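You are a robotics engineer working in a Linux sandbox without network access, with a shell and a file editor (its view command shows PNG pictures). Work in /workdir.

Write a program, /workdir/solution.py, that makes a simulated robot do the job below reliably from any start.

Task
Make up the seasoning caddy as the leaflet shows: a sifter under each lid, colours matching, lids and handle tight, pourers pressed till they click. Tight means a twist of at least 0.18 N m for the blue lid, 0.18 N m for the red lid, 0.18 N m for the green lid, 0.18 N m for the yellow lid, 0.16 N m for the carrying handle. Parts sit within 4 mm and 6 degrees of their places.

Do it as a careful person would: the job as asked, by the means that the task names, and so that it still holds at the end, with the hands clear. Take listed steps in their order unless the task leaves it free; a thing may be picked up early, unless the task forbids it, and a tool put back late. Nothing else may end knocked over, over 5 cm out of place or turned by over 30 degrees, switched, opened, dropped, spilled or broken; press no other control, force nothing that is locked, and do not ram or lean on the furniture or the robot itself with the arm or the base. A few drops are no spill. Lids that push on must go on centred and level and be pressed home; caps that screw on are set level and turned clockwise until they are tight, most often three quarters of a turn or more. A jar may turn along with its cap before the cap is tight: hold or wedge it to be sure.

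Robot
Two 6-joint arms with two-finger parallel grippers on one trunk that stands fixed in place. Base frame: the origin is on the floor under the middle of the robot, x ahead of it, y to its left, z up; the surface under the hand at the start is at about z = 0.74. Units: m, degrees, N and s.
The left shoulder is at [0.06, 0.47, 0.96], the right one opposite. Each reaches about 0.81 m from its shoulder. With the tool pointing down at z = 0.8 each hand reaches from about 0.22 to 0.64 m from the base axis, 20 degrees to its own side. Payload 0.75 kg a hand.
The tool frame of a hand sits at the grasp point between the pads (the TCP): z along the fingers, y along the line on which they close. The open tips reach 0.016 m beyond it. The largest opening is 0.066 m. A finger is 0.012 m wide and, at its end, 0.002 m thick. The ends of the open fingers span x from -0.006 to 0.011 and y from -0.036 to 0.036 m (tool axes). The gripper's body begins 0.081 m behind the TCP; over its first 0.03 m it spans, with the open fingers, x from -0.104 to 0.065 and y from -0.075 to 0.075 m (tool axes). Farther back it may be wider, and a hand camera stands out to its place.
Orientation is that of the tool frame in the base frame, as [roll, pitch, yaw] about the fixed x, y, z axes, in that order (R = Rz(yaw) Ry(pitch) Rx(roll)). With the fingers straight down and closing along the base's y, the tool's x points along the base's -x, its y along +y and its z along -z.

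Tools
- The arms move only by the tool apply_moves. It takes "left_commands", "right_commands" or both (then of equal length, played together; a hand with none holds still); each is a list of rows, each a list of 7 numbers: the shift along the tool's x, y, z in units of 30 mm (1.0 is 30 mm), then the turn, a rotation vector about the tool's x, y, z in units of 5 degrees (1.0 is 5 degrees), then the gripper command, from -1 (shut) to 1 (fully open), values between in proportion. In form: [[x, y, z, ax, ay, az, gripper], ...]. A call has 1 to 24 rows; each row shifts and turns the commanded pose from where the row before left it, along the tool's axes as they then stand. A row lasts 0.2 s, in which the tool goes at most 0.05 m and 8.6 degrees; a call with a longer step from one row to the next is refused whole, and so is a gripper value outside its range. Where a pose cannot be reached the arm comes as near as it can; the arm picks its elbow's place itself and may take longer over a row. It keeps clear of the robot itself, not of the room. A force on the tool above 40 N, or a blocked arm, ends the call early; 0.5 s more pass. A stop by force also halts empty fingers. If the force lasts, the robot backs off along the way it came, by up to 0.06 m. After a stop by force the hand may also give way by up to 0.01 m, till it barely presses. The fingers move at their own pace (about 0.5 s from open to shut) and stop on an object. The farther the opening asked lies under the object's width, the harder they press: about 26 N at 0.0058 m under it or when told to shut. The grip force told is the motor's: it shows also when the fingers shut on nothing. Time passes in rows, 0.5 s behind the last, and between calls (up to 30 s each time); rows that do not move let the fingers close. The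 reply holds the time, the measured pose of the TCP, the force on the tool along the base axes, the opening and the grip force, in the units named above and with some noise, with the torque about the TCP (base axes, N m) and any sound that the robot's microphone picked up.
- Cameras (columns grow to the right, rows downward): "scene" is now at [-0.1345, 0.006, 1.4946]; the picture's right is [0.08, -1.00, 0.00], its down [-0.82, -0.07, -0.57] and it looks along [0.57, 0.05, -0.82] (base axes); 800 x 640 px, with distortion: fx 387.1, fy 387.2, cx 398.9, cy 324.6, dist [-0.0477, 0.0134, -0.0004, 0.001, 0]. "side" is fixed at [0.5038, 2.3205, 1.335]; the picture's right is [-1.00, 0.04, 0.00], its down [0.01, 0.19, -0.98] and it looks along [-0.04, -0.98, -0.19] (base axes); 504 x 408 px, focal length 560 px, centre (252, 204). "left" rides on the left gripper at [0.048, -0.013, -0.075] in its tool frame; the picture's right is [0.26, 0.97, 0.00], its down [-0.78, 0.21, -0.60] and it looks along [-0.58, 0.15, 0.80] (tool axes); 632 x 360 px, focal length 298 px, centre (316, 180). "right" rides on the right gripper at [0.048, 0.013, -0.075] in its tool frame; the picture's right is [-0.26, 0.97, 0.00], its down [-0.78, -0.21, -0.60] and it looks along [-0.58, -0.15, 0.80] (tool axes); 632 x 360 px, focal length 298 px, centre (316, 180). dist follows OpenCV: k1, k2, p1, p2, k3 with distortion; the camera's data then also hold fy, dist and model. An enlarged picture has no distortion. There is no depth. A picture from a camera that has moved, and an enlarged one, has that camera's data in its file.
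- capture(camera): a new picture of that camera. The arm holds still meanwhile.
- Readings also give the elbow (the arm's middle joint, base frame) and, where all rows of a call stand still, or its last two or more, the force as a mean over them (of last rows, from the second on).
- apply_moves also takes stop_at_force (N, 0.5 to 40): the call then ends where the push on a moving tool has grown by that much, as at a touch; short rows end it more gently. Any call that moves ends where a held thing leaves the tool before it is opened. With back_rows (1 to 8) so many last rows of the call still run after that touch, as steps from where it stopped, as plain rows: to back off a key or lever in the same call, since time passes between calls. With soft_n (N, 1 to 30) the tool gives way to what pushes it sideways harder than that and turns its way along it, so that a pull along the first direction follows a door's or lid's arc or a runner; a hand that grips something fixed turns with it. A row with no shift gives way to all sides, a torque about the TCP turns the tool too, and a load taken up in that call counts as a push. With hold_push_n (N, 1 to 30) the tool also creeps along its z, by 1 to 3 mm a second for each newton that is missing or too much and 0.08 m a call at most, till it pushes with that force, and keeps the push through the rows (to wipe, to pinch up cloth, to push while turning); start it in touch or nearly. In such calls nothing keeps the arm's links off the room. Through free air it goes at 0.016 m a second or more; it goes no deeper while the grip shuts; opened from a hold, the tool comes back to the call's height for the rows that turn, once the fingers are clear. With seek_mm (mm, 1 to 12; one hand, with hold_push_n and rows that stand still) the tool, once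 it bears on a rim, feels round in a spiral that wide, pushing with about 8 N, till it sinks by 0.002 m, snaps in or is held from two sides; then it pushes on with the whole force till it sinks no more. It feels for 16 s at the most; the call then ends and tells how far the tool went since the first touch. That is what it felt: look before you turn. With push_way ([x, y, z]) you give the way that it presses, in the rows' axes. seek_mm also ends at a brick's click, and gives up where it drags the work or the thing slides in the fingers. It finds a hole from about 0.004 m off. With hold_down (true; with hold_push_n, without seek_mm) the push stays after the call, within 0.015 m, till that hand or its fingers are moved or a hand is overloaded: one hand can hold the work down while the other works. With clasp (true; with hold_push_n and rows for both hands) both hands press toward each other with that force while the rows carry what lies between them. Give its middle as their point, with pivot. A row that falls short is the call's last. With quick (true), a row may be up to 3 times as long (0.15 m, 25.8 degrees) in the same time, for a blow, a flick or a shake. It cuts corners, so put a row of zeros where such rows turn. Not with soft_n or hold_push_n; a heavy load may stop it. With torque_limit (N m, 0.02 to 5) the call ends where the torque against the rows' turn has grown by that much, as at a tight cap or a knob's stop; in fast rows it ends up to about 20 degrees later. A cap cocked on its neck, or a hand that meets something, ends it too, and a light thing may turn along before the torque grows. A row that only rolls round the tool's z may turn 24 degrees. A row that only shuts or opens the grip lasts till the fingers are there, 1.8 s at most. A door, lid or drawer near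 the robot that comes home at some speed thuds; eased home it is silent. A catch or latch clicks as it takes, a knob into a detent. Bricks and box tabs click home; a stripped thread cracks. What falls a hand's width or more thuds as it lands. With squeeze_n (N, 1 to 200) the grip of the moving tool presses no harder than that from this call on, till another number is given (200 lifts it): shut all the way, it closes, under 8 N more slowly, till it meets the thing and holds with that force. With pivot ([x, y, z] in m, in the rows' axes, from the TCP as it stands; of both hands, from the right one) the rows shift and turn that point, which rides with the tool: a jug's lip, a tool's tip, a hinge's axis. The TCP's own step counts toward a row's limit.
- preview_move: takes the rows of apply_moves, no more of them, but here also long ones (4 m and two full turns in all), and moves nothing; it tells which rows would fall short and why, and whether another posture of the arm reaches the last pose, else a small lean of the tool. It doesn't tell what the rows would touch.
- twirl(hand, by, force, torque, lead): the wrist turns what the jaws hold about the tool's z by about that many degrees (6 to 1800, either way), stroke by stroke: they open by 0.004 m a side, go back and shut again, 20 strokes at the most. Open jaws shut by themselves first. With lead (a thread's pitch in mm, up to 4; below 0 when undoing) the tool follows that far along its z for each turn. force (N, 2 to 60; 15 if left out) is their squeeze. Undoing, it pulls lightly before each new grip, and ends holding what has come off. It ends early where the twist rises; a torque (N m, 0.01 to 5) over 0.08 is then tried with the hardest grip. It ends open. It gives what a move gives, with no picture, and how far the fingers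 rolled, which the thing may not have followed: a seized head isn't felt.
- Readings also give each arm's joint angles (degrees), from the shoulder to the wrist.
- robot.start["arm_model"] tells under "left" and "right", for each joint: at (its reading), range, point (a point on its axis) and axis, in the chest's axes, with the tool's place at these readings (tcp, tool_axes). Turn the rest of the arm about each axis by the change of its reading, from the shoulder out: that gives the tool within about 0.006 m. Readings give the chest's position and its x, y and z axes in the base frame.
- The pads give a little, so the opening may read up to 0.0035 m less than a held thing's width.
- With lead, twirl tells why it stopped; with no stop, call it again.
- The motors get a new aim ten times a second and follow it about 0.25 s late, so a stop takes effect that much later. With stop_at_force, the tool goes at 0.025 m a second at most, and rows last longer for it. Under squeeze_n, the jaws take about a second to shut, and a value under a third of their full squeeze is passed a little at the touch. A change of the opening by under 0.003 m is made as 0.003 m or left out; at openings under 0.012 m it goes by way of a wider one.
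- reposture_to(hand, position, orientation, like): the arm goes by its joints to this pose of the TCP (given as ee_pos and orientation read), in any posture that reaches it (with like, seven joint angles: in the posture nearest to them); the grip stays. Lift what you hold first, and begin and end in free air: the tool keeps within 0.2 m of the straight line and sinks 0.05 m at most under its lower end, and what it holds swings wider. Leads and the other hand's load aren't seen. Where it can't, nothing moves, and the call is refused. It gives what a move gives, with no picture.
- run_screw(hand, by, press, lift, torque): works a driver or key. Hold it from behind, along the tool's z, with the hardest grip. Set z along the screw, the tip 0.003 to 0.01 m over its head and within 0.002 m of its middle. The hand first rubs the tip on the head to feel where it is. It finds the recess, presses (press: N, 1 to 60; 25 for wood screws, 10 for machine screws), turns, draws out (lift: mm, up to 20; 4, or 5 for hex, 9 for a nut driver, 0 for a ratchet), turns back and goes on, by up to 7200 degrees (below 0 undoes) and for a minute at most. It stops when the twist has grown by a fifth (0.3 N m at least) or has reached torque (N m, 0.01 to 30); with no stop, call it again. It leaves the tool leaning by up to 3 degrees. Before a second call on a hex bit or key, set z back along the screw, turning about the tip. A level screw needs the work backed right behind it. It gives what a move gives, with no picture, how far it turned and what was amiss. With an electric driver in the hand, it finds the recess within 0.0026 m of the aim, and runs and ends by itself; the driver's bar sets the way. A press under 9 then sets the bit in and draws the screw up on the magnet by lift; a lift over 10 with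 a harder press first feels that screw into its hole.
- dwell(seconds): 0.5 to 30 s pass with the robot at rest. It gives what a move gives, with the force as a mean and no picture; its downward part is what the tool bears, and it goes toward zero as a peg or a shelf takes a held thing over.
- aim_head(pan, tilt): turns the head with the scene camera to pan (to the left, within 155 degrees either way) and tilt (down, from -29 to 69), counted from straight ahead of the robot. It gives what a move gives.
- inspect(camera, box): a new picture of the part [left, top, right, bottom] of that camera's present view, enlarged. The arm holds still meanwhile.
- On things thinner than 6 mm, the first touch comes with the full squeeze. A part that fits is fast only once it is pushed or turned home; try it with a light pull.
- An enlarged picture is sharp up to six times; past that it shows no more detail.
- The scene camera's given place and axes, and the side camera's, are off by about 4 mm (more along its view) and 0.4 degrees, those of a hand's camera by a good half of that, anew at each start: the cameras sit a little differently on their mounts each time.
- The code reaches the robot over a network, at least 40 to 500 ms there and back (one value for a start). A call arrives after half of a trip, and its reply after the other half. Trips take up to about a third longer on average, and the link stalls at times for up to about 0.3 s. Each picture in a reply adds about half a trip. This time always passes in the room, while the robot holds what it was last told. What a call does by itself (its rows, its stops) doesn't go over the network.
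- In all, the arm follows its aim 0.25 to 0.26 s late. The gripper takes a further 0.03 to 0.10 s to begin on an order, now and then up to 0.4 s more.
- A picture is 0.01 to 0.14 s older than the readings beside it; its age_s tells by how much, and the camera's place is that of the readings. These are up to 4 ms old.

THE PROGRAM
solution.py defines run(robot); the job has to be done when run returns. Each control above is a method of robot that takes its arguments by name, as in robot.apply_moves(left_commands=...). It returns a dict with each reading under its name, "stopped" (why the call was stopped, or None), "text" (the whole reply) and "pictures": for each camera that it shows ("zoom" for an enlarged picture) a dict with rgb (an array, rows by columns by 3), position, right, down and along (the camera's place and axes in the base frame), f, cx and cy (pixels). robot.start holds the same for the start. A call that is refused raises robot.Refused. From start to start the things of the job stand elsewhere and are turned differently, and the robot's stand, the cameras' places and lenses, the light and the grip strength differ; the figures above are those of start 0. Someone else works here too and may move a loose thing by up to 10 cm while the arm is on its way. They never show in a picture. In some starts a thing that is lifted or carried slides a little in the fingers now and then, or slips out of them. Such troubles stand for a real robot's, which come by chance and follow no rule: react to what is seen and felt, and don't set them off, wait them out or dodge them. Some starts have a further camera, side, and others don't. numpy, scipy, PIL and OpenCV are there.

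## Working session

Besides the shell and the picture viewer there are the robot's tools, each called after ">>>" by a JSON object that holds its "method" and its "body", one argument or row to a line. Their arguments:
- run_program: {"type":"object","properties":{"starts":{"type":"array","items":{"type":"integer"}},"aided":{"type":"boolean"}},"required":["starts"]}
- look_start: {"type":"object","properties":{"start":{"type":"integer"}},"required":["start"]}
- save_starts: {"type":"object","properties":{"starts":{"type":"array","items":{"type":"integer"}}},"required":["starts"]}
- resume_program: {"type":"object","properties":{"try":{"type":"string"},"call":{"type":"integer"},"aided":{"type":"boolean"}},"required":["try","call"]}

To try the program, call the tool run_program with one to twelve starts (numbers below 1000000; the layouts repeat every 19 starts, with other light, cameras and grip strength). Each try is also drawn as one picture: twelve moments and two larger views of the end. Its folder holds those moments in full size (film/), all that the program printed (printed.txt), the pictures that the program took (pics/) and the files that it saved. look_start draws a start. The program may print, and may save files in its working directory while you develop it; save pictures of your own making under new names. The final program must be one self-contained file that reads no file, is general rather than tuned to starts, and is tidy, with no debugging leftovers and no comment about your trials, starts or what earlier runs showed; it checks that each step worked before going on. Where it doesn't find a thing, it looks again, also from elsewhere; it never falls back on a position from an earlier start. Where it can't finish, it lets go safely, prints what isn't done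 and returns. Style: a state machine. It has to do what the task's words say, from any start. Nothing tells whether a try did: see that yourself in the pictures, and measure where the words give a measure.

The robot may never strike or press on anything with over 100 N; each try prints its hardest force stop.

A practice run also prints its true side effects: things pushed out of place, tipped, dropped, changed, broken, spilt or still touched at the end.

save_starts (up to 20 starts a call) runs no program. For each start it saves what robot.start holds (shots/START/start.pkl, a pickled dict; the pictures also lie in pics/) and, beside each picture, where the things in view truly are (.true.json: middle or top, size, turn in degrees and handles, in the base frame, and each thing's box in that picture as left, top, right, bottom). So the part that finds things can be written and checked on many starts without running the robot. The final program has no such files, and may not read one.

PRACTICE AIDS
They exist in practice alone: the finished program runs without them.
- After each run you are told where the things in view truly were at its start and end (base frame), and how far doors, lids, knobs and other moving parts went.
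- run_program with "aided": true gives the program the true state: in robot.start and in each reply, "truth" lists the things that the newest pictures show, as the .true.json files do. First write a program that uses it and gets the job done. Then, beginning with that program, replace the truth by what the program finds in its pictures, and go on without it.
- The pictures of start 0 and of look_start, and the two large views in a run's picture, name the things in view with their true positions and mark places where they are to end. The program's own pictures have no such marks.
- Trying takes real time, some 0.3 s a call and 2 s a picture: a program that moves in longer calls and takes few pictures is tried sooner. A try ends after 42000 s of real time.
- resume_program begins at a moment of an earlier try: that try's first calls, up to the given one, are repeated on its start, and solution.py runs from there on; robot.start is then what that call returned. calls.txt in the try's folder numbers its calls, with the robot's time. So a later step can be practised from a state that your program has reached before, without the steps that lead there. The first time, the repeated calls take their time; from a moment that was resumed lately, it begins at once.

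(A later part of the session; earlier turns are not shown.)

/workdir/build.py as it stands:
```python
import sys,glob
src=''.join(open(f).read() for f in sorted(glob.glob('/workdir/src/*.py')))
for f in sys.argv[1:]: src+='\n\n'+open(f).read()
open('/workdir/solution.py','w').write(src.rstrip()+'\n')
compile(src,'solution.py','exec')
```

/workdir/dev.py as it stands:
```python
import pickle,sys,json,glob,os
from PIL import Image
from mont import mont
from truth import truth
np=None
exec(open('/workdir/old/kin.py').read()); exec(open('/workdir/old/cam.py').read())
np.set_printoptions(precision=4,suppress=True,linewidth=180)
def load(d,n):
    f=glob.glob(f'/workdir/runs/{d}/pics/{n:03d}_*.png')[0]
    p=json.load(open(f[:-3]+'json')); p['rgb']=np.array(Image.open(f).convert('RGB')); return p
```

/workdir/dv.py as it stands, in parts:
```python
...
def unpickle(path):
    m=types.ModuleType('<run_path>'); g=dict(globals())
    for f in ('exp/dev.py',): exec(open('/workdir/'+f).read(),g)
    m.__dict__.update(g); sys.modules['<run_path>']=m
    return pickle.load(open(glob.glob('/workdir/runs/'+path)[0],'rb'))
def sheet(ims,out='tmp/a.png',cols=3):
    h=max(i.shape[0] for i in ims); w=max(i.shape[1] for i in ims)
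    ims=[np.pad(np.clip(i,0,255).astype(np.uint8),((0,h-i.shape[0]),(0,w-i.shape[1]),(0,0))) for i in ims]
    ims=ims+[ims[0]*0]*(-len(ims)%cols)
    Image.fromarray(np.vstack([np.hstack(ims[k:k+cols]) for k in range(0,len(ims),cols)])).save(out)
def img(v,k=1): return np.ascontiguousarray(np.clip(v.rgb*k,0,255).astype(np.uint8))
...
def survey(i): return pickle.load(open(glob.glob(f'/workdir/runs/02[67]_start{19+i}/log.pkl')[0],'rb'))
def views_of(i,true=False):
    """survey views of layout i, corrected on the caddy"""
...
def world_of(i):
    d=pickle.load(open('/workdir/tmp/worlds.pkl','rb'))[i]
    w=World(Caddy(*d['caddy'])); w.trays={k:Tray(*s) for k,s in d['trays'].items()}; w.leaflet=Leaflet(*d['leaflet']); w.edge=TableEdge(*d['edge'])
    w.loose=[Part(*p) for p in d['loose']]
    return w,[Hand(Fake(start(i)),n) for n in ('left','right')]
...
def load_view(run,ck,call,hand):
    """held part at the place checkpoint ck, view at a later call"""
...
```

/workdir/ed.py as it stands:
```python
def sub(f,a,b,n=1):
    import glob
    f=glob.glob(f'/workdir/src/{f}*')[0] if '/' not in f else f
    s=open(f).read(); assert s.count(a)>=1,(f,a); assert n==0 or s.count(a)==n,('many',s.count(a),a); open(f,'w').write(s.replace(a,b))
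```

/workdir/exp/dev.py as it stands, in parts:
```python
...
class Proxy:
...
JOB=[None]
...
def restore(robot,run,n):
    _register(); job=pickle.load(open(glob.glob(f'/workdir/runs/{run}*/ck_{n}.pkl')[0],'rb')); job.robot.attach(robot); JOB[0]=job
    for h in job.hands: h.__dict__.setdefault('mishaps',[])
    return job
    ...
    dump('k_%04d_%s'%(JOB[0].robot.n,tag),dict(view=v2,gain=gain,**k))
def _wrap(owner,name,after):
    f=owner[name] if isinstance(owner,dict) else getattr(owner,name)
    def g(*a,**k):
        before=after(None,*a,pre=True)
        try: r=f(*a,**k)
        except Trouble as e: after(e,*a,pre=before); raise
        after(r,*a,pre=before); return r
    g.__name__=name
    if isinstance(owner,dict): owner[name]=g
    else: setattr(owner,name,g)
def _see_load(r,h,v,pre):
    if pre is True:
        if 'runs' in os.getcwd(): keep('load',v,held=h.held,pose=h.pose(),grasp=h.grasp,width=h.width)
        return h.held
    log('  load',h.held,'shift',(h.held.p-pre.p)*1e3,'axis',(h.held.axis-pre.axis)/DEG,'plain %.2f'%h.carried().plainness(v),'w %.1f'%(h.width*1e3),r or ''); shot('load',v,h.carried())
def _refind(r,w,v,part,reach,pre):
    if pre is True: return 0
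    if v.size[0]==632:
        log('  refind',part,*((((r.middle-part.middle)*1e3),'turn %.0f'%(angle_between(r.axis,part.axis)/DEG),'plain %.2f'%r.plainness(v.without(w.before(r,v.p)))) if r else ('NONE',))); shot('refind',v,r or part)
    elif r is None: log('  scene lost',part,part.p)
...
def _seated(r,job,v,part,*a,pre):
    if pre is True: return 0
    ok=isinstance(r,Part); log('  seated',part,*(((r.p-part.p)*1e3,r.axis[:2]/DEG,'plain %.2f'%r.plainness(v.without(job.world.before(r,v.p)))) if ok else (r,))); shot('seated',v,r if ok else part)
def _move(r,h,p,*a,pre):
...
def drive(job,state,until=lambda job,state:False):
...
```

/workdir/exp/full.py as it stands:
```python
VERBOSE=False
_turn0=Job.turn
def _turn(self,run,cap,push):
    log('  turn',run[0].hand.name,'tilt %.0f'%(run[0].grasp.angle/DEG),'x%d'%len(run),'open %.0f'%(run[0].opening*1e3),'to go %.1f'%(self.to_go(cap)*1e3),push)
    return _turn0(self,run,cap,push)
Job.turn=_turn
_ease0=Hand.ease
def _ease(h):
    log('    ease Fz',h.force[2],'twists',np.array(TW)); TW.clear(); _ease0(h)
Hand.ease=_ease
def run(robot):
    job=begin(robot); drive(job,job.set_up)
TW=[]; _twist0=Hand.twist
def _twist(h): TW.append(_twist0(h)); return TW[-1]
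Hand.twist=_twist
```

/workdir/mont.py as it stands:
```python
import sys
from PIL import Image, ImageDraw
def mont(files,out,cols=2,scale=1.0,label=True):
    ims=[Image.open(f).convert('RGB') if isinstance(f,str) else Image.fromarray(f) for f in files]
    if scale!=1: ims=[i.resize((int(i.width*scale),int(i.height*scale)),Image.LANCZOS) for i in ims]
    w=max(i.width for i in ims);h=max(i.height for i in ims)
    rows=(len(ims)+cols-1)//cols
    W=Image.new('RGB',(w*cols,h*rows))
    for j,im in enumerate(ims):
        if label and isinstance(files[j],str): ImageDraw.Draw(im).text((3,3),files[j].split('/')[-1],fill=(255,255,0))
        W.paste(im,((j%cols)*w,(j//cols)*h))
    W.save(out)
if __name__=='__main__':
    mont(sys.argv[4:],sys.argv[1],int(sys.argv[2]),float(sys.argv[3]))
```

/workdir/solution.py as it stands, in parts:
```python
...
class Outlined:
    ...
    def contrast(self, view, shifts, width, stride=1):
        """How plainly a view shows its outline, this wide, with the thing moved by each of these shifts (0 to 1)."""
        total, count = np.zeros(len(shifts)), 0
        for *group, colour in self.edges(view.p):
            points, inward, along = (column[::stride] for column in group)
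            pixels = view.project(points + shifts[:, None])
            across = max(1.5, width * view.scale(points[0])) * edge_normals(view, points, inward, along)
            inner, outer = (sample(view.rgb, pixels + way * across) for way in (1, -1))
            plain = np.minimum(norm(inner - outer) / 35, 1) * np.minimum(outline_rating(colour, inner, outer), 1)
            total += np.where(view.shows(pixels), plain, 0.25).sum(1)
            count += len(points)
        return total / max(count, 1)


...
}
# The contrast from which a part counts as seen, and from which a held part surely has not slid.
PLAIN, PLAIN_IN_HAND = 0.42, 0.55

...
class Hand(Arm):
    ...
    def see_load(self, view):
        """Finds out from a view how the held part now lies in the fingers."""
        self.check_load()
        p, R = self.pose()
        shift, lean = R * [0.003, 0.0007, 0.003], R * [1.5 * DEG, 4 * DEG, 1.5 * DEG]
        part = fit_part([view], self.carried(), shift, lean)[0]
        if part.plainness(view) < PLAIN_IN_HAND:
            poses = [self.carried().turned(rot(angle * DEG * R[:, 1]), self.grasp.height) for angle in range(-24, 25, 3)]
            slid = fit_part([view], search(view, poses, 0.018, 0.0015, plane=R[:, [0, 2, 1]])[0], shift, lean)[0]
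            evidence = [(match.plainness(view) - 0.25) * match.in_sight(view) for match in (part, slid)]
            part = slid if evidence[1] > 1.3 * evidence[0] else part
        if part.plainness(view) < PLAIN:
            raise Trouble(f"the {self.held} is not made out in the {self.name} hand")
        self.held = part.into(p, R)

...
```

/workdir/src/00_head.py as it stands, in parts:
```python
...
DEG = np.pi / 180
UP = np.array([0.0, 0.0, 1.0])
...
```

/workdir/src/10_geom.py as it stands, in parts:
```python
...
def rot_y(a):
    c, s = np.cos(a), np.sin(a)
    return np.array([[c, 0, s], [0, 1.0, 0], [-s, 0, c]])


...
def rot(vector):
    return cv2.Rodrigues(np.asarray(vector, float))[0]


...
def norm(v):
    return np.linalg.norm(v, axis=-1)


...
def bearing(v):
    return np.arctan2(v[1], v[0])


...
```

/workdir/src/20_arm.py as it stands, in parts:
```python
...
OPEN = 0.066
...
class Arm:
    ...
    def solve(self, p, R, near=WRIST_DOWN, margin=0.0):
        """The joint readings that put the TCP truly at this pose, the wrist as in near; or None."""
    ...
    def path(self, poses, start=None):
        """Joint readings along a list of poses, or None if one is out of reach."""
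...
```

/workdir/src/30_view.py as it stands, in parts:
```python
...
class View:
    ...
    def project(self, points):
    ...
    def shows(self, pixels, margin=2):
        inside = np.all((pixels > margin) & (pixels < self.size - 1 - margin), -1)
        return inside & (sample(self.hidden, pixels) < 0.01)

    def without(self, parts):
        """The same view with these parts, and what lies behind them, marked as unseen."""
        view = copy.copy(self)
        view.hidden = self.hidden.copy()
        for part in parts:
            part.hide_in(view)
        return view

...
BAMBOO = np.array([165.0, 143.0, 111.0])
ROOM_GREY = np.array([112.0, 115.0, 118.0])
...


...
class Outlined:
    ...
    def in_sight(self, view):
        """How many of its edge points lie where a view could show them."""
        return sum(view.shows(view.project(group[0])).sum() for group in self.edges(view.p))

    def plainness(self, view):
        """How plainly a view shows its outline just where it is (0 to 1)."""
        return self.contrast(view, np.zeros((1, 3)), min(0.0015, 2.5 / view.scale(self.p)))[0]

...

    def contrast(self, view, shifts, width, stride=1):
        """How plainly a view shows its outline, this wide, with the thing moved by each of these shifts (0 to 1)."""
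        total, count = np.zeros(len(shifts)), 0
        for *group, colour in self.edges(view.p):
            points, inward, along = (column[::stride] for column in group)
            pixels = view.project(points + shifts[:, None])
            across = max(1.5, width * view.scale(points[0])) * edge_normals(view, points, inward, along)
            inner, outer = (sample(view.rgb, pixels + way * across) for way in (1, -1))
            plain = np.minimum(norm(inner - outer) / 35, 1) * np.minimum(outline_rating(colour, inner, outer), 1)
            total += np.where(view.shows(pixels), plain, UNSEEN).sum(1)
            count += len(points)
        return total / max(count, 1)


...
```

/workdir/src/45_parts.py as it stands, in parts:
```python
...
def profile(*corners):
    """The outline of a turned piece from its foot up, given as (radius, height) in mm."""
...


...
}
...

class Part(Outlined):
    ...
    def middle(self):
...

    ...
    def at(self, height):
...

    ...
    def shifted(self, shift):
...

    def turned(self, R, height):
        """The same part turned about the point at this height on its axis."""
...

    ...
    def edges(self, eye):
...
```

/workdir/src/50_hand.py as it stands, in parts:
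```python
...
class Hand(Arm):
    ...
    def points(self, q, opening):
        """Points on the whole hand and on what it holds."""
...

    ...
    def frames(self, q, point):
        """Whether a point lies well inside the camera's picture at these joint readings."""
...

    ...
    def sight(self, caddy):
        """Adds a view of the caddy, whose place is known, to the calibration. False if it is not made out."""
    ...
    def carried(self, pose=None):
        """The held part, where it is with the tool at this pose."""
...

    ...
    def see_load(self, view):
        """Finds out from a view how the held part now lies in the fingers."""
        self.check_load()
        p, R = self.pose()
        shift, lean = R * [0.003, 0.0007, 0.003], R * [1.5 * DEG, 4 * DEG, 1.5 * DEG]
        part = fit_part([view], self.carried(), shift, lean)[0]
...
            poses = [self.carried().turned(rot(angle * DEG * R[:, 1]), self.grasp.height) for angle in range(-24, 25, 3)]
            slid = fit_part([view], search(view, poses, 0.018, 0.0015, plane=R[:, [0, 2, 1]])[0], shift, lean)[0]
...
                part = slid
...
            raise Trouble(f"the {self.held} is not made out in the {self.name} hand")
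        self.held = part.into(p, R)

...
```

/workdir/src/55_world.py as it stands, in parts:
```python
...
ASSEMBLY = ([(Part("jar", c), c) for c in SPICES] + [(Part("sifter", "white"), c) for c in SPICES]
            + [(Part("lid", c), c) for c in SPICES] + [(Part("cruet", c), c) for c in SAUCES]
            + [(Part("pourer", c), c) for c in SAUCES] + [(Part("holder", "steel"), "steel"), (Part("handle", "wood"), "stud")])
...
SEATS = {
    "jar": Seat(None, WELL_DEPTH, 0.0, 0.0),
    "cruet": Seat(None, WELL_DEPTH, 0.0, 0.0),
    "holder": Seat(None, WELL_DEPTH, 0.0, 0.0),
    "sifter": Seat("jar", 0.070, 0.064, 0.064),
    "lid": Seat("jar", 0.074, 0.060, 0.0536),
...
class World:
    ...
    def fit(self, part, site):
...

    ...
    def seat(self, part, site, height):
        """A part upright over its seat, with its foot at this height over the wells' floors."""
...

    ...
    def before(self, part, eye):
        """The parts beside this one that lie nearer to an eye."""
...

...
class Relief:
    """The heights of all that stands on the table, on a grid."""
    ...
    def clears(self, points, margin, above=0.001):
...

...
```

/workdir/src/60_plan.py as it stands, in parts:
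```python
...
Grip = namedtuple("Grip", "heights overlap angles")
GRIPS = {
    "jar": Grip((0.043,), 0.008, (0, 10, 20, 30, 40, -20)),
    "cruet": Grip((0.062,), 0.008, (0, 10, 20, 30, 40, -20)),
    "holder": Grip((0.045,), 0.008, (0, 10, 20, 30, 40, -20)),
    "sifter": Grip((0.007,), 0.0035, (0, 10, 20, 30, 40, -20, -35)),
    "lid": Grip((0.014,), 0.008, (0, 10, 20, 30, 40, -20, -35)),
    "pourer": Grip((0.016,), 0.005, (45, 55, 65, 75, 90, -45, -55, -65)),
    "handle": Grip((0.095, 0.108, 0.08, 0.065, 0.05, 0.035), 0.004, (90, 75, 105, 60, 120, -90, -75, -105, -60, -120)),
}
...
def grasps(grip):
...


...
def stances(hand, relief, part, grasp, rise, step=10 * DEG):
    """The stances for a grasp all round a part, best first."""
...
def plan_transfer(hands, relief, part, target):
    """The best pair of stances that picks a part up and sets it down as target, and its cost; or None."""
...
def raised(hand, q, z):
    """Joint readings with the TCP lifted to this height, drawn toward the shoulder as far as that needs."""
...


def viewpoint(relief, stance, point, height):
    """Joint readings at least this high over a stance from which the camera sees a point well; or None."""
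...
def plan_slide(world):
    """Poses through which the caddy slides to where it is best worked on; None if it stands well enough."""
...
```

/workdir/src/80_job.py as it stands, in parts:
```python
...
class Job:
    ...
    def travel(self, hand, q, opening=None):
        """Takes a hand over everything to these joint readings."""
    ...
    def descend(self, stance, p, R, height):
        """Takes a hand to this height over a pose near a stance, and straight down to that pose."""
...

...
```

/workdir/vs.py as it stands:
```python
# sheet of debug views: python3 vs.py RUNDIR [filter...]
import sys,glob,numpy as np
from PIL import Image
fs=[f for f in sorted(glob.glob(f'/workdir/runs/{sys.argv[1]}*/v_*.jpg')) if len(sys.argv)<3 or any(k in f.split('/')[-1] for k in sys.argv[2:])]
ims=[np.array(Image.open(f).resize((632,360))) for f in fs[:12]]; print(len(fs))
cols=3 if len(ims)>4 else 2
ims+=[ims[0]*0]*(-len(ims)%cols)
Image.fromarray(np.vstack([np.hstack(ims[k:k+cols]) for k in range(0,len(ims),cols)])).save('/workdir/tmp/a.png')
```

View /workdir/tmp/a.png

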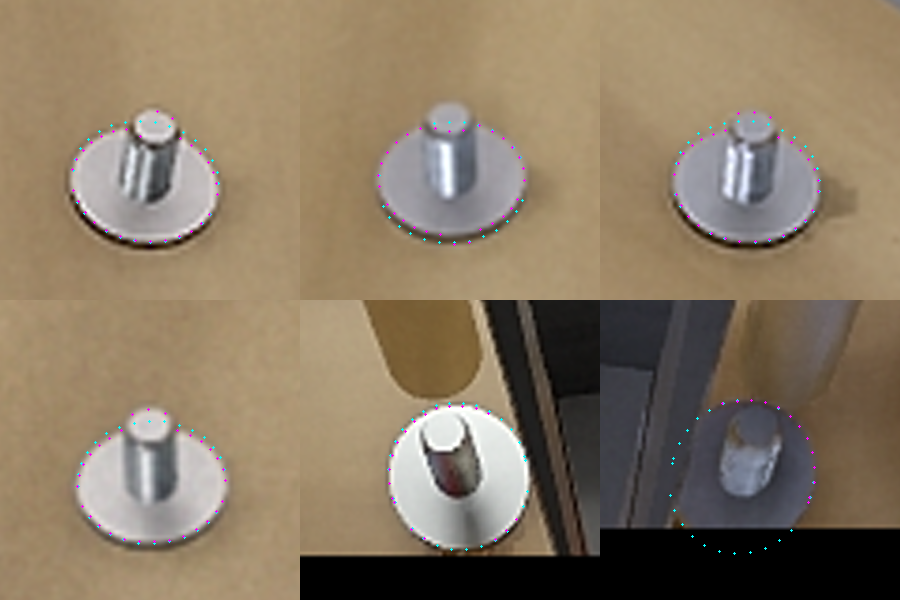

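```bash
cd /workdir && grep -n '"stud": \[' src/45_parts.py; grep -n "finger_points(self.width" src/50_hand.py; python3 - <<'E'
from ed import sub
sub('45','''    "stud": [("steel", profile((0, 0), (11, 0), (11, 2), (0, 2)))],
''','')
sub('30','''    def contrast(self, view, shifts, width, stride=1):''','''    def clarity(self, view):
        """Like plainness, but for just those of its edges that are in sight."""
        count = sum(len(group[0]) for group in self.edges(view.p))
        return UNSEEN + (self.plainness(view) - UNSEEN) * count / (self.in_sight(view) + 8)

    def contrast(self, view, shifts, width, stride=1):''')
sub('30','np.where(view.shows(pixels), plain, 0.25)','np.where(view.shows(pixels), plain, UNSEEN)')
sub('30','''ROOM_GREY = np.array([112.0, 115.0, 118.0])
''','''ROOM_GREY = np.array([112.0, 115.0, 118.0])
# The contrast that is put down for an edge out of sight.
UNSEEN = 0.25
''')
sub('50','''        if part.plainness(view) < PLAIN_IN_HAND:
''','''        if part.clarity(view) < PLAIN_IN_HAND:
''')
sub('50','''            evidence = [(match.plainness(view) - 0.25) * match.in_sight(view) for match in (part, slid)]
            part = slid if evidence[1] > 1.3 * evidence[0] else part
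        if part.plainness(view) < PLAIN:
''','''            if slid.clarity(view) > max(PLAIN_IN_HAND, part.clarity(view) + 0.15):
                part = slid
        if part.clarity(view) < FAINT:
''')
sub('45','''# The contrast from which a part counts as seen, and from which a held part surely has not slid.
PLAIN, PLAIN_IN_HAND = 0.42, 0.55''','''# The contrast from which a part counts as seen; for a held part, from which it may lie so, and surely does.
PLAIN, FAINT, PLAIN_IN_HAND = 0.42, 0.36, 0.58''')
E
cat > t10.py <<'E'
from dv import *
rng=np.random.default_rng(0)
for ck,call,hand in [(1389,1391,'left'),(1413,1415,'left'),(1439,1442,'left'),(1484,1487,'left'),(1526,1528,'left'),(1549,1552,'right'),(1578,1581,'right'),(1639,1642,'right'),(1673,1676,'left'),(1699,1702,'left')]:
    job,h,v=load_view('039',ck,call,hand)
    h0=h.held
    try: h.see_load(v)
    except Trouble as e: print(e)
    ref=h.held; s='%d %-13s clar %.2f d %s'%(call,ref,h.carried().clarity(v),np.round((ref.p-h0.p)*1e3,1))
    for d,a in((.003,0),(-.003,0),(.006,0),(-.006,0),(0,8),(0,-8),(.005,12)):
        h.held=ref.turned(rot_y(a*DEG),h.grasp.height).shifted(d*ref.axis)
        try: h.see_load(v); s+=' %4.1f'%(norm(h.held.p-ref.p)*1e3)
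        except Trouble: s+='  ---'
    print(s)
E
python3 t10.py
```

```text
34:    "stud": [("steel", profile((0, 0), (11, 0), (11, 2), (0, 2)))],
82:            points = finger_points(self.width + 0.002, side)
   load black cruet shift [-0.91  0.12  0.88] axis [ 0.9  -0.01 -0.15] plain 0.85 w 42.7 Traceback (most recent call last):
  File "/workdir/t10.py", line 6, in <module>
    try: h.see_load(v)
         ~~~~~~~~~~^^^
  File "<string>", line 54, in g
  File "<string>", line 62, in _see_load
  File "<string>", line 43, in shot
AttributeError: 'NoneType' object has no attribute 'robot'
```

```bash
cd /workdir && python3 - <<'E'
from ed import sub
sub('exp/dev.py','''def _wrap(owner,name,after):
''','''def _wrap(owner,name,after):
    if 'runs' not in os.getcwd(): return
''')
E
python3 t10.py
```

```text
1391 black cruet   clar 0.73 d [-0.9  0.1  0.9]  1.0  1.3  2.5  3.3  0.3  0.2  ---
1415 orange cruet  clar 0.60 d [-0.6  0.7 -0.9]  1.0  2.2  1.7  3.6  0.2  7.7  0.9
1442 black pourer  clar 0.47 d [-2.1  0.4  2.4]  0.6  1.8  ---  ---  0.5  4.7  5.1
1487 orange pourer clar 0.83 d [-1.   0.1  1. ]  0.2  0.9  0.8  0.5  0.1  0.9  0.3
1528 holder        clar 0.74 d [-0.1  0.3 -0.5]  0.1  0.0 28.8 31.7  4.9  0.0 12.9
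1552 handle        clar 0.66 d [-0.8  2.5  0.2]  2.7  3.1  5.9  6.2  6.7 10.8  6.9
1581 handle        clar 0.78 d [ 0.5 -1.3  1.3]  0.5  1.3  3.4  2.8  8.3  7.6 13.8
1642 handle        clar 0.65 d [-0.4 -0.3  3.5]  1.1  3.2  5.3  5.9  1.2 11.5  8.6
1676 handle        clar 0.71 d [ 3.  -1.7 39.1]  2.2  1.6  6.0  6.7  9.3 10.0 15.7
1702 handle        clar 0.62 d [ 0.5 -0.1 -0.3]  1.9  2.5  1.8  4.5  8.1 11.7 14.7
```

```bash
cd /workdir && cat truth.py | head -30; python3 - <<'E'
from dv import *
L=survey(1)
for t in L['truth']:
    if any(k in t['name'] for k in('handle','pourer','holder')): print(t)
E
```

```text
import json,glob,numpy as np
def truth(i):
    th={}
    for f in glob.glob(f'/workdir/shots/{i}/pics/*.true.json'):
        for t in json.load(open(f))['things']:
            th[(t['name'],tuple(t['centre']))]=t
    return list(th.values())
{'name': 'toothpick holder', 'centre': [0.561, 0.287, 0.774], 'size': [0.03, 0.03, 0.061], 'yaw': 18.0, 'tilt': 0, 'foot_top_z': [0.744, 0.805]}
```

```bash
cd /workdir && python3 - <<'E'
from ed import sub
sub('exp/dev.py','''def _see_load(r,h,v,pre):''','''NAMES={'jar':dict(blue='salt',red='chilli',green='pepper',yellow='cumin'),'cruet':dict(black='soy',orange='vinegar')}
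def true_off(part):
    T=JOB[0].robot.last.get('truth') or []
    T=[t for t in T if part.kind in t['name'] and (part.kind not in('jar','cruet','lid','pourer') or NAMES.get(part.kind,{}).get(part.colour,part.colour) in t['name'])]
    if not T: return ''
    t=min(T,key=lambda t:norm(t['centre']-part.middle)); return 'TRUE-est %s tilt %s/%.0f'%(np.round((t['centre']-part.middle)*1e3,1),t['tilt'],np.arccos(part.axis[2])/DEG)
def _see_load(r,h,v,pre):''')
sub('exp/dev.py',"""'plain %.2f'%h.carried().plainness(v),'w %.1f'%(h.width*1e3),r or '')""","""'clar %.2f'%h.carried().clarity(v),'w %.1f'%(h.width*1e3),true_off(h.carried()),r or '')""")
sub('exp/dev.py',"""'plain %.2f'%r.plainness(v.without(job.world.before(r,v.p)))) if ok""","""'plain %.2f'%r.plainness(v.without(job.world.before(r,v.p))),true_off(r)) if ok""")
sub('exp/dev.py',"""'plain %.2f'%r.plainness(v.without(w.before(r,v.p)))) if r""","""'plain %.2f'%r.plainness(v.without(w.before(r,v.p))),true_off(r)) if r""")
sub('60','''"handle": Grip((0.095, 0.108, 0.08, 0.065, 0.05, 0.035), 0.004, (90, 75, 105, 60, 120, -90, -75, -105, -60, -120)),''','''"handle": Grip((0.108, 0.095, 0.08), 0.004, (-90, -80, -70, -105)),''')
E
cat > exp/resume.py <<'E'
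VERBOSE=True
def run(robot):
    job=restore(robot,'039_start7',1541); drive(job,job.fetch,until=lambda job,state:state.__name__=='recover')
E
python3 build.py exp/dev.py exp/full.py exp/resume.py
```

```text
(no output)
```

>>> {"method": "resume_program", "body": {
  "try": "039_start7",
  "call": 1541,
  "aided": true
}}

```text
start 7: the program ran to its end; ended at 2578 s after 3 calls; force stops 0; side effects: none; picture: runs/040_start7/film.png
truly, at the start (base frame, m): bamboo caddy middle [0.496, 0.026, 0.761], turned 75.0 degrees; salt jar middle [0.535, 0.276, 0.779], turned -168.0 degrees; sifter middle [0.343, -0.161, 0.745], turned -121.0 degrees; chilli jar middle [0.448, 0.425, 0.779], turned -90.0 degrees; sifter middle [0.422, -0.295, 0.749], turned 136.0 degrees; pepper jar middle [0.457, 0.335, 0.779], turned 171.0 degrees; sifter middle [0.645, -0.308, 0.749], turned -98.0 degrees; cumin jar middle [0.538, 0.425, 0.779], turned -90.0 degrees; sifter middle [0.481, -0.249, 0.749], turned -89.0 degrees; soy cruet middle [0.628, 0.34, 0.796], turned -90.0 degrees; vinegar cruet middle [0.608, 0.418, 0.796], turned -142.0 degrees; toothpick holder middle [0.604, 0.274, 0.774], turned -71.0 degrees; blue lid middle [0.538, -0.215, 0.755], turned -90.0 degrees; red lid middle [0.623, -0.385, 0.755], turned -90.0 degrees; green lid middle [0.525, -0.401, 0.755], turned 106.0 degrees; yellow lid middle [0.56, -0.284, 0.755], turned 12.0 degrees
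truly, at the end (base frame, m): bamboo caddy middle [0.432, 0.081, 0.761], turned -4.0 degrees; salt jar middle [0.322, 0.051, 0.787], turned -123.0 degrees; chilli jar middle [0.395, 0.046, 0.787], turned 69.0 degrees; pepper jar middle [0.465, 0.041, 0.787], turned -12.0 degrees; cumin jar middle [0.538, 0.036, 0.787], turned -91.0 degrees; soy cruet middle [0.327, 0.128, 0.804], turned -120.0 degrees; vinegar cruet middle [0.542, 0.113, 0.804], turned -172.0 degrees; toothpick holder middle [0.486, 0.117, 0.782], turned -61.0 degrees; blue lid middle [0.322, 0.051, 0.818], turned -9.0 degrees; red lid middle [0.395, 0.046, 0.818], turned 120.0 degrees; green lid middle [0.465, 0.041, 0.818], turned 21.0 degrees; yellow lid middle [0.538, 0.036, 0.818], turned 73.0 degrees; black pourer middle [0.327, 0.128, 0.867], turned 40.0 degrees; orange pourer middle [0.542, 0.113, 0.867], turned 123.0 degrees; carrying handle middle [0.612, -0.209, 0.759], turned 9.0 degrees; parts tray middle [0.54, -0.3, 0.753], turned -90.0 degrees
handle: the right camera does not see it where it was
```

```bash
cd /workdir; cat runs/040_start7/dev.log | cut -c1-200; python3 - <<'E'
from dv import *
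job=unpickle('039*/ck_1541.pkl'); h=[p for p in job.world.loose if p.kind=='handle'][0]; print(h.middle,bearing(h.axis)/DEG)
E
cp runs/040_start7/v_*refind.jpg tmp/a.jpg
```

```text
[1541 2569s] checkpoint fetch handle
[1544 2578s]   refind handle NONE
[1544 2578s] TROUBLE fetch handle the right camera does not see it where it was
[ 0.62 -0.21  0.76] -86.62140438344201
```

View /workdir/tmp/a.jpg

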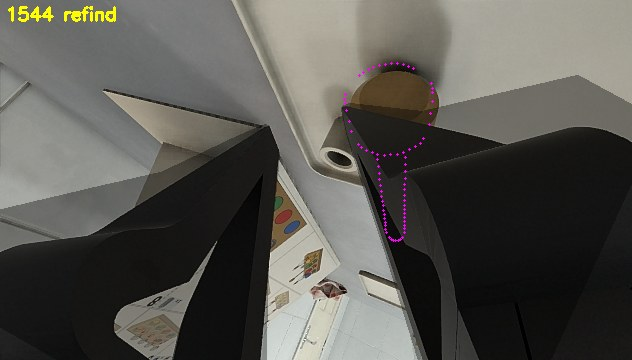

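```bash
cd /workdir && python3 - <<'E'
from ed import sub
sub('60','''        p, R = stance.p + z * UP, rot(-less * lean) @ stance.R
        x = R[:, 0]
        aside = np.clip(((point - p) @ x + 0.008) / (x[:2] @ x[:2]), 0, 0.2)
        q = hand.solve(p + share * aside * x * [1, 1, 0], R, stance.q)
        if q is not None and hand.frames(q, point) and relief.clears(hand.points(q, stance.opening), 0.008, 0.008):
            return q''','''        p, R = stance.p + z * UP, rot(-less * lean) @ stance.R
        # The point is to show midway between the fingers, and not beyond their tips.
        x, y, _ = (point - p) @ R
        shift = np.linalg.lstsq(R[:2, :2].T, [share * max(x + 0.008, 0), y], rcond=0.2)[0]
        q = hand.solve(p + np.r_[shift, 0], R, stance.q)
        if q is not None and hand.frames(q, point) and relief.clears(hand.points(q, OPEN), 0.008, 0.008):
            return q''')
sub('80','''viewpoint(Relief(self.world), stance, point, height), stance.opening)''','''viewpoint(Relief(self.world), stance, point, height), OPEN)''')
sub('80','''        self.travel(hand, q if q is None else raised(hand, q, p[2] + height))''','''        self.travel(hand, q if q is None else raised(hand, q, p[2] + height), None if hand.held else stance.opening)''')
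sub('80','''        hand.opening = 0.014
        self.descend(stance, p + 0.004 * UP, R, 0.035)''','''        self.descend(stance._replace(opening=0.014), p + 0.004 * UP, R, 0.035)''')
E
python3 build.py exp/dev.py exp/full.py exp/resume.py
```

```text
(no output)
```

>>> {"method": "resume_program", "body": {
  "try": "039_start7",
  "call": 1541,
  "aided": true
}}

```text
start 7: the program ran to its end; ended at 2632 s after 46 calls; force stops 1, the hardest at 40 N; side effects: caddy handle is still touched; picture: runs/041_start7/film.png
truly, at the start (base frame, m): bamboo caddy middle [0.496, 0.026, 0.761], turned 75.0 degrees; salt jar middle [0.535, 0.276, 0.779], turned -168.0 degrees; sifter middle [0.343, -0.161, 0.745], turned -121.0 degrees; chilli jar middle [0.448, 0.425, 0.779], turned -90.0 degrees; sifter middle [0.422, -0.295, 0.749], turned 136.0 degrees; pepper jar middle [0.457, 0.335, 0.779], turned 171.0 degrees; sifter middle [0.645, -0.308, 0.749], turned -98.0 degrees; cumin jar middle [0.538, 0.425, 0.779], turned -90.0 degrees; sifter middle [0.481, -0.249, 0.749], turned -89.0 degrees; soy cruet middle [0.628, 0.34, 0.796], turned -90.0 degrees; vinegar cruet middle [0.608, 0.418, 0.796], turned -142.0 degrees; toothpick holder middle [0.604, 0.274, 0.774], turned -71.0 degrees; blue lid middle [0.538, -0.215, 0.755], turned -90.0 degrees; red lid middle [0.623, -0.385, 0.755], turned -90.0 degrees; green lid middle [0.525, -0.401, 0.755], turned 106.0 degrees; yellow lid middle [0.56, -0.284, 0.755], turned 12.0 degrees
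truly, at the end (base frame, m): bamboo caddy middle [0.433, 0.082, 0.761], turned -4.0 degrees; salt jar middle [0.322, 0.052, 0.787], turned -124.0 degrees; chilli jar middle [0.395, 0.047, 0.787], turned 69.0 degrees; pepper jar middle [0.465, 0.041, 0.787], turned -12.0 degrees; cumin jar middle [0.539, 0.036, 0.787], turned -91.0 degrees; soy cruet middle [0.327, 0.129, 0.804], turned -120.0 degrees; vinegar cruet middle [0.543, 0.113, 0.804], turned -172.0 degrees; toothpick holder middle [0.486, 0.117, 0.782], turned -61.0 degrees; blue lid middle [0.322, 0.052, 0.818], turned -10.0 degrees; red lid middle [0.395, 0.047, 0.818], turned 120.0 degrees; green lid middle [0.465, 0.041, 0.818], turned 20.0 degrees; yellow lid middle [0.539, 0.036, 0.818], turned 73.0 degrees; black pourer middle [0.327, 0.129, 0.867], turned 40.0 degrees; orange pourer middle [0.543, 0.113, 0.867], turned 123.0 degrees; carrying handle middle [0.423, 0.113, 0.846], turned -118.0 degrees; parts tray middle [0.538, 0.34, 0.745], turned -90.0 degrees
handle: the right hand was stopped: stopped in row 4 (right hand): the force on the tool passed its limit at 40 N (the readings are from after the stop); the commanded pose is now the measured one
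```

```bash
cd /workdir; cat runs/041_start7/dev.log | cut -c1-200; python3 vs.py 041
```

```text
[1541 2569s] checkpoint fetch handle
[1544 2578s]   refind handle [-5.83  1.04  1.59] turn 3 plain 0.69 TRUE-est [ 0.8 -2.  -3.4] tilt 88/92
[1546 2581s]     move right err [-1.18 -0.79 -0.08] F [1.3 0.2 2.6] 
[1547 2582s]     move right err [-0.07 -0.45 -0.46] F [-7.6 -2.2  5. ] 
[1549 2585s] checkpoint place handle
[1553 2598s]   load handle shift [0.33 2.35 4.68] axis [-0.16 -1.23 -0.41] clar 0.66 w 12.6 TRUE-est [-5.6  1.9  2.3] tilt 3/1 
[1554 2599s]     move right err [-1.55  1.26 -3.86] F [ 9.9 10.4 -7.7] foot z 34.0
[1555 2599s]   load handle shift [ 0.92 -0.56  1.72] axis [-0.33  0.28 -0.89] clar 0.66 w 12.6 TRUE-est [-5.1  2.2  1.9] tilt 2/0 
[1556 2600s]     move right err [ 0.2   1.3  -1.27] F [ 5.2  5.6 -6.3] foot z 32.7
[1557 2601s]     move right err [-1.8  -0.14 -2.88] F [-0.9  0.1 -6. ] foot z 30.9
[1558 2602s]     move right err [-0.16  0.9  -0.78] F [-1.7 -0.2 -4.3] foot z 33.1
[1559 2604s]     move right err [0.32 3.34 8.11] F [-8.8 -9.4  6.6] foot z 27.2
[1560 2604s]     move right err [0.17 3.73 8.08] F [ 6.6  7.4 11.8] foot z 27.2
[1561 2606s]     move right err [-1.14  0.11 -4.34] F [ 9.1 10.2 -7.3] foot z 39.4
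[1562 2606s]     move right err [-0.92  0.83  0.61] F [-8.8 -8.8  2.7] foot z 38.5
[1563 2606s]   load handle shift [ 0.06  1.15 -0.06] axis [ 0.02 -0.77  0.11] clar 0.69 w 12.6 TRUE-est [-5.2  1.7  1.9] tilt 2/1 
[1564 2608s]     move right err [ 0.61 -0.96  0.58] F [-10.4  -9.1   3.5] foot z 34.6
[1565 2609s]     move right err [ 0.88 -0.8   0.41] F [-7.6 -6.9  2.2] foot z 34.4
[1566 2610s]     move right err [ 0.19 -0.67  0.85] F [-11.2 -11.2   2.4] foot z 34.9
[1567 2611s]     move right err [1.11 1.28 7.78] F [-9.1 -9.8  7.1] foot z 27.0
[1568 2612s]     move right err [0.94 1.4  7.82] F [-1.5 -1.4 12.5] foot z 27.1
[1569 2613s]     move right err [-0.36 -0.15 -5.96] F [ 9.8 11.3 -6.3] foot z 38.1
[1570 2614s]     move right err [0.41 0.92 2.3 ] F [-8.  -8.5  0.8] foot z 40.3
[1571 2614s]   load handle shift [-0.77  0.72 -1.79] axis [ 0.42 -0.47  1.17] clar 0.70 w 12.6 TRUE-est [-4.7  2.1  2.2] tilt 2/2 
[1572 2616s]     move right err [-0.98  0.03 -4.12] F [-0.5 -1.2  3.5] foot z 29.8
[1573 2617s]     move right err [-1.26  0.2  -3.27] F [ 1.1  2.2 -6.9] foot z 30.6
[1574 2618s]     move right err [-0.99  0.25 -2.6 ] F [11.6 11.1 -6.9] foot z 31.3
[1575 2618s]     move right err [-1.16 -0.04 -1.8 ] F [ 7.6  7.5 -7.1] foot z 32.0
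[1576 2620s]     move right err [0.32 2.25 7.79] F [-9.8 -9.1  6.5] foot z 26.9
[1577 2621s]     move right err [0.31 2.37 7.88] F [ 1.5  1.3 13.2] foot z 27.1
[1578 2622s]     move right err [-1.27  0.2  -5.01] F [ 7.6  8.5 -8.1] foot z 38.8
[1579 2623s]     move right err [0.59 0.07 1.83] F [ 3.9  3.8 -0.7] foot z 39.9
[1580 2623s]   load handle shift [ 3.15 -2.08  4.37] axis [-0.97  1.15 -2.59] clar 0.66 w 12.6 TRUE-est [-4.   0.2  0.7] tilt 3/3 
[1581 2624s]     move right err [ 0.81 -0.28  2.18] F [-10.7 -11.2   3.5] foot z 36.5
[1582 2625s]     move right err [-0.01 -0.44 -1.04] F [-9.  -9.5  2.3] foot z 33.2
[1583 2626s]     move right err [ 0.84 -0.92 -2.71] F [11.1 11.4 -7.1] foot z 31.4
[1584 2627s]     move right err [ 0.82 -0.96 -2.2 ] F [11.8 12.9 -6.5] foot z 31.9
[1585 2629s]     move right err [2.1  0.25 2.28] F [-5.2 -4.6  2.8] foot z 21.5
[1587 2632s] TEXT ['stopped in row 4 (right hand): the force on the tool passed its limit at 40 N (the readings are from after the stop); the commanded pose is now the measured one']
[1587 2632s] TROUBLE place handle the right hand was stopped: stopped in row 4 (right hand): the force on the tool passed its limit at 40 N (the readings are from after the stop); the commanded pose i
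6
```

View /workdir/tmp/a.png

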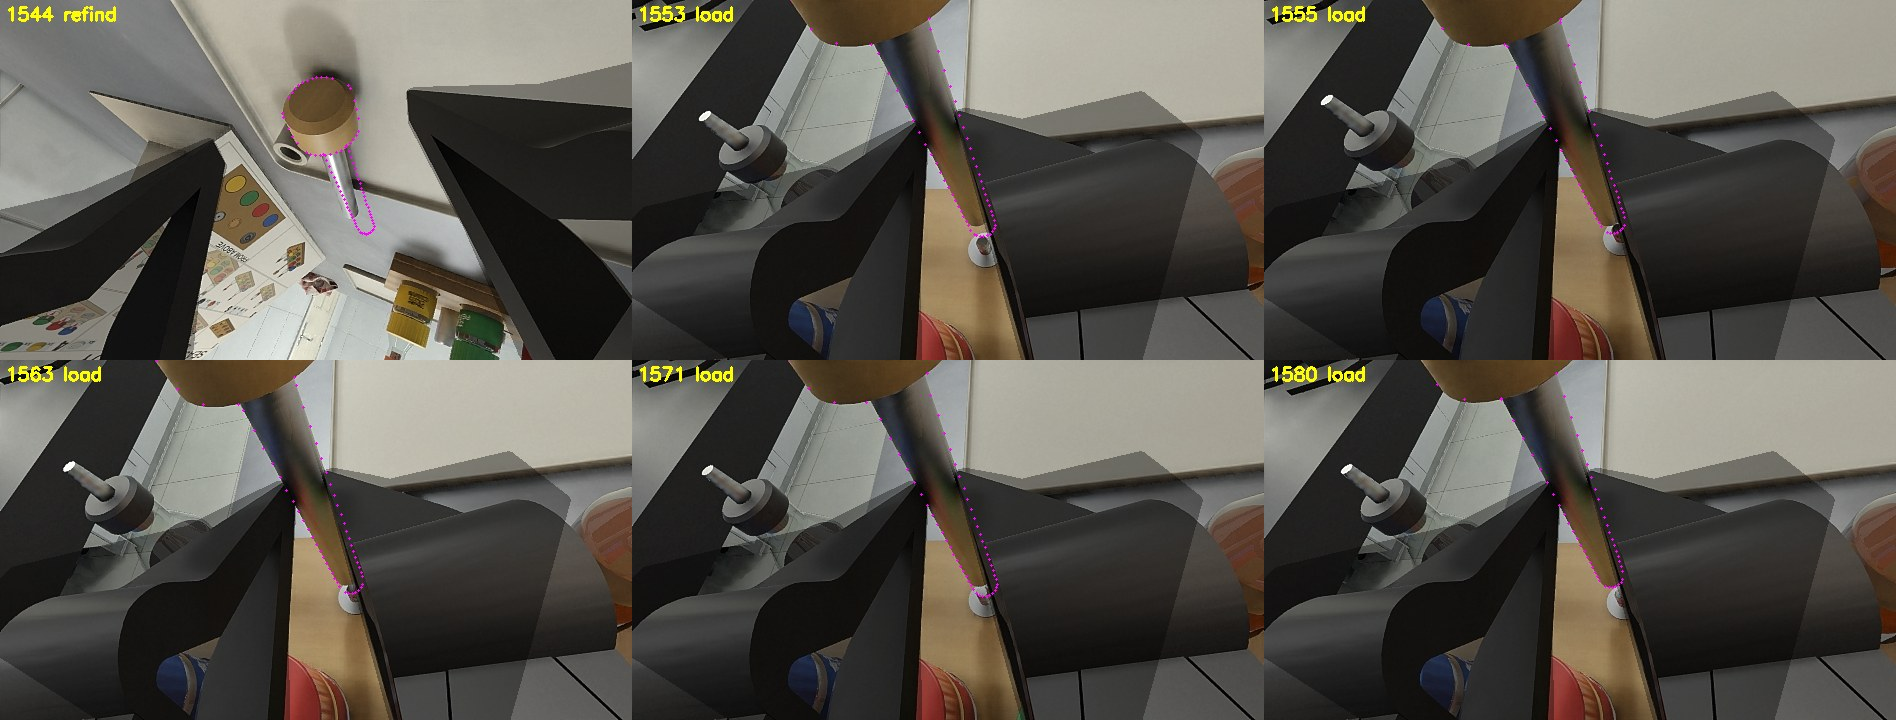

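```bash
cd /workdir && cat > t10.py <<'E'
from dv import *
ims=[]
for i in range(19):
    w,hs=world_of(i); h=[p for p in w.loose if p.kind=='handle'][0]
    print(i,np.round(h.middle[:2],2),'%.0f'%(bearing(h.axis)/DEG),'up' if h.upright else '',end=' | ')
    if not h.upright and abs(bearing(h.axis)+0.4)<0.9 and len(ims)<3:
        V,cad,T,sh=views_of(i); v=V['right']
        c=v.project(h.p); k=8; M=np.array([[k,0,150-k*c[0]],[0,k,150-k*c[1]]]); ims.append(cv2.warpAffine(img(v),M,(300,300),flags=cv2.INTER_CUBIC))
sheet(ims)
E
python3 t10.py
```

```text
0 [ 0.57 -0.26] -151  | 1 [ 0.58 -0.18] -12 up | 2 [ 0.6  -0.23] 165  | 3 [ 0.36 -0.21] 160  | 4 [ 0.59 -0.1 ] 50  | 5 [ 0.28 -0.26] 168  | 6 [ 0.64 -0.15] 176  | 7 [ 0.62 -0.21] -92  | 8 [ 0.56 -0.34] -91  | 9 [ 0.62 -0.25] -128  | 10 [ 0.55 -0.12] 84  | 11 [ 0.6  -0.11] -41  | 12 [ 0.61 -0.16] 63  | 13 [ 0.57 -0.29] -23 up | 14 [ 0.38 -0.17] 93  | 15 [ 0.63 -0.17] -159  | 16 [ 0.62 -0.28] 137  | 17 [ 0.58 -0.33] -4  | 18 [ 0.57 -0.31] 136  | 
```

View /workdir/tmp/a.png

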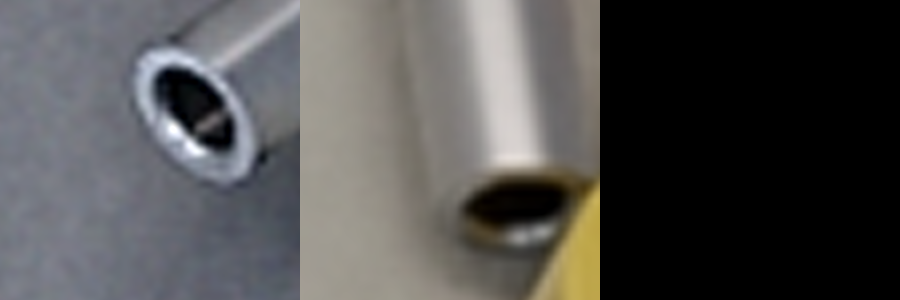

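```bash
cd /workdir && cat t8.py | head -40; cat > t11.py <<'E'
from dv import *
GRIPS['handle']=Grip((0.135,),0.008,(-90,-80,-70,-60,-100,-110,0,10))
for i in range(19):
    w,hs=world_of(i); path=plan_slide(w)
    if path: w.caddy=path[-1]
    h=[p for p in w.loose if p.kind=='handle'][0]; w.loose=[h]
    for part,site in ASSEMBLY[:-1]: w.fit(w.seat(part,site,SEATS[part.kind].home),site)
    r=Relief(w,[h]); tg=w.seat(h,'stud',.02)
    plan=plan_transfer(hs,r,h,tg)
    s='%2d %s %4.0f caddy %s: '%(i,np.round(h.at(.135)[:2],2),bearing(h.axis)/DEG,np.round(w.caddy.state*[1,1,1/DEG],2))
    s+='NONE' if not plan else '%.1f %s %.0f pick %.1f place %.1f q %s'%(plan[0],plan[1].hand.name,plan[1].grasp.angle/DEG,plan[1].cost,plan[2].cost,np.round(plan[2].q/DEG))
    print(s)
    if i in(0,7):
        for hd in hs: print('     ',hd.name,[(round(g.angle/DEG),round(st[0].cost,1)) for g in grasps(GRIPS['handle']) for st in [stances(hd,r,tg,g,.035)] if st])
E
python3 t11.py
```

```text
from dv import *
SL=pickle.load(open('tmp/slid.pkl','rb'))
H={'jar':0,'sifter':.064,'lid':.0536,'cruet':0,'pourer':.0937,'holder':0,'handle':.015}
def d(s): return '%s%d/%.0f'%(s.hand.name[0],round(s.grasp.angle/DEG),s.cost)
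def route(w,hand,part,a,b,tgt,others):
    rel=Relief(w,[part]); hand.q=a.q; hand.held=part.into(a.p,a.R)
    r=plan_route(hand,rel,hand.solve(a.p+.03*UP,a.R,a.q),hand.solve(b.p+.03*UP,b.R,b.q),width_at(part,a.grasp.height),others); hand.held=None
    return '' if r else '!ROUTE'
for i in map(int,sys.argv[1:]):
    w,hands=world_of(i); w.caddy=Caddy(*SL[i]); t0=time.time(); line=[]
    for p,site in ASSEMBLY:
        t1=time.time()
        tgt=w.seat(p,site,H[p.kind]+(.006 if p.kind in('lid','pourer') else 0)); opts=[l for l in w.loose if (l.kind,l.colour)==(p.kind,p.colour)]
        if p.kind=='handle':
            part=opts[0]; rel=Relief(w,[part]); picks=plan_pick(hands,rel,part); s='handle '
            tgt=w.seat(p,site,.025)
            t=plan_transfer(hands,rel,part,tgt); s+='direct:'+(d(t[1])+'>'+d(t[2]) if t else '-')
            seen=set()
            for pk in picks:
                if (pk.hand,pk.grasp) in seen: continue
                seen.add((pk.hand,pk.grasp)); other=[h for h in hands if h is not pk.hand][0]
                ho=plan_handover(pk.hand,other,rel,part,pk.grasp,tgt.p)
                s+=' [%s h%d %s]'%(d(pk),pk.grasp.height*1e3,'ho %.1f'%ho[0] if ho else '-')
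                if ho or len(seen)>3: break
            w.loose.remove(part); w.fit(w.seat(p,site,.025),site); rel=Relief(w,[('handle',site)]); run=plan_stroke(hands,rel,tgt)
            s+=' stroke %s x%d'%(d(run[0]),len(run)) if run else ' !STROKE'
            line.append(s+' %.0fs'%(time.time()-t1)); continue
        best=None
        for part in opts:
            rel=Relief(w,[part]); t=plan_transfer(hands,rel,part,tgt)
            if t and (best is None or t[0]<best[0][0]): best=(t,part)
        s=p.kind[0]+site[0]+':'
        if best:
            t,part=best; s+=d(t[1])+'>%.0f'%t[2].cost+route(w,t[1].hand,part,t[1],t[2],tgt,None)
        else:
            for part in opts:
                rel=Relief(w,[part]); r=plan_relay(w,hands,rel,part,tgt)
                if r: break
            s+='RELAY %s %.0f'%(d(r[1]),r[0]) if r else '!NONE'
        w.loose.remove(part); w.fit(w.seat(p,site,H[p.kind]),site)
 0 [ 0.51 -0.29] -151 caddy [  0.39   0.06 354.84]: 8.3 right -70 pick 7.4 place 0.3 q [43. 58. 50. 74. 72. 77.]
      left [(-90, np.float64(0.5)), (-80, np.float64(0.2)), (-70, np.float64(0.2)), (-60, np.float64(0.2)), (-100, np.float64(0.7)), (0, np.float64(0.0)), (10, np.float64(0.0))]
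      right [(-90, np.float64(3.3)), (-80, np.float64(1.1)), (-70, np.float64(0.3)), (-60, np.float64(0.3))]
 1 [ 0.58 -0.18]  -12 caddy [  0.38   0.08 352.96]: 7.7 right -60 pick 7.3 place 0.3 q [ 74.  47.  65. -69.  49. -86.]
 2 [ 0.54 -0.21]  165 caddy [  0.39   0.08 354.4 ]: 8.7 right -60 pick 8.0 place 0.3 q [49. 46. 67. 70. 46. 86.]
 3 [ 0.31 -0.19]  160 caddy [ 0.4   0.09 -7.13]: 9.2 right -70 pick 8.3 place 0.4 q [46. 57. 52. 77. 60. 79.]
 4 [ 0.63 -0.05]   50 caddy [  0.39   0.08 353.8 ]: NONE
 5 [ 0.22 -0.24]  168 caddy [  0.38   0.08 352.45]: NONE
 6 [ 0.58 -0.14]  176 caddy [ 0.43  0.08 -3.49]: 8.5 right -60 pick 7.9 place 0.3 q [46. 52. 56. 65. 51. 91.]
 7 [ 0.61 -0.27]  -92 caddy [ 0.44  0.08 -5.14]: 8.0 right -60 pick 7.3 place 0.3 q [ 69.  51.  58. -66.  46. -93.]
      left [(-90, np.float64(0.5)), (-80, np.float64(0.2)), (-70, np.float64(0.2)), (-60, np.float64(0.2)), (-100, np.float64(0.6)), (-110, np.float64(1.3)), (0, np.float64(0.0)), (10, np.float64(0.0))]
      right [(-90, np.float64(3.2)), (-80, np.float64(1.0)), (-70, np.float64(0.4)), (-60, np.float64(0.3))]
 8 [ 0.56 -0.4 ]  -91 caddy [  0.38   0.06 353.46]: 8.9 right -60 pick 8.1 place 0.3 q [ 76.  48.  63. -67.  59. -82.]
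 9 [ 0.58 -0.3 ] -128 caddy [ 0.43  0.07 -5.05]: 8.0 right -60 pick 7.2 place 0.3 q [ 70.  47.  65. -69.  45. -88.]
10 [ 0.55 -0.06]   84 caddy [  0.39   0.08 352.46]: NONE
11 [ 0.65 -0.15]  -41 caddy [ 0.38  0.08 -7.49]: NONE
12 [ 0.64 -0.1 ]   63 caddy [  0.42   0.08 353.74]: NONE
13 [ 0.57 -0.29]  -23 caddy [ 0.39  0.06 -8.93]: 7.7 right -60 pick 7.3 place 0.3 q [ 75.  50.  59. -66.  59. -84.]
14 [ 0.37 -0.11]   93 caddy [  0.42   0.08 354.42]: 8.3 right -60 pick 7.6 place 0.3 q [46. 51. 57. 66. 50. 91.]
15 [ 0.57 -0.2 ] -159 caddy [ 0.42  0.09 -2.3 ]: 7.8 right -60 pick 7.1 place 0.3 q [49. 47. 65. 69. 37. 92.]
16 [ 0.57 -0.24]  137 caddy [  0.43   0.08 356.91]: 8.0 right -60 pick 7.3 place 0.3 q [46. 53. 54. 65. 51. 93.]
17 [ 0.64 -0.33]   -4 caddy [  0.38   0.05 355.86]: NONE
18 [ 0.53 -0.27]  136 caddy [  0.39   0.08 351.35]: 8.0 right -60 pick 7.3 place 0.3 q [48. 47. 66. 69. 47. 87.]
```

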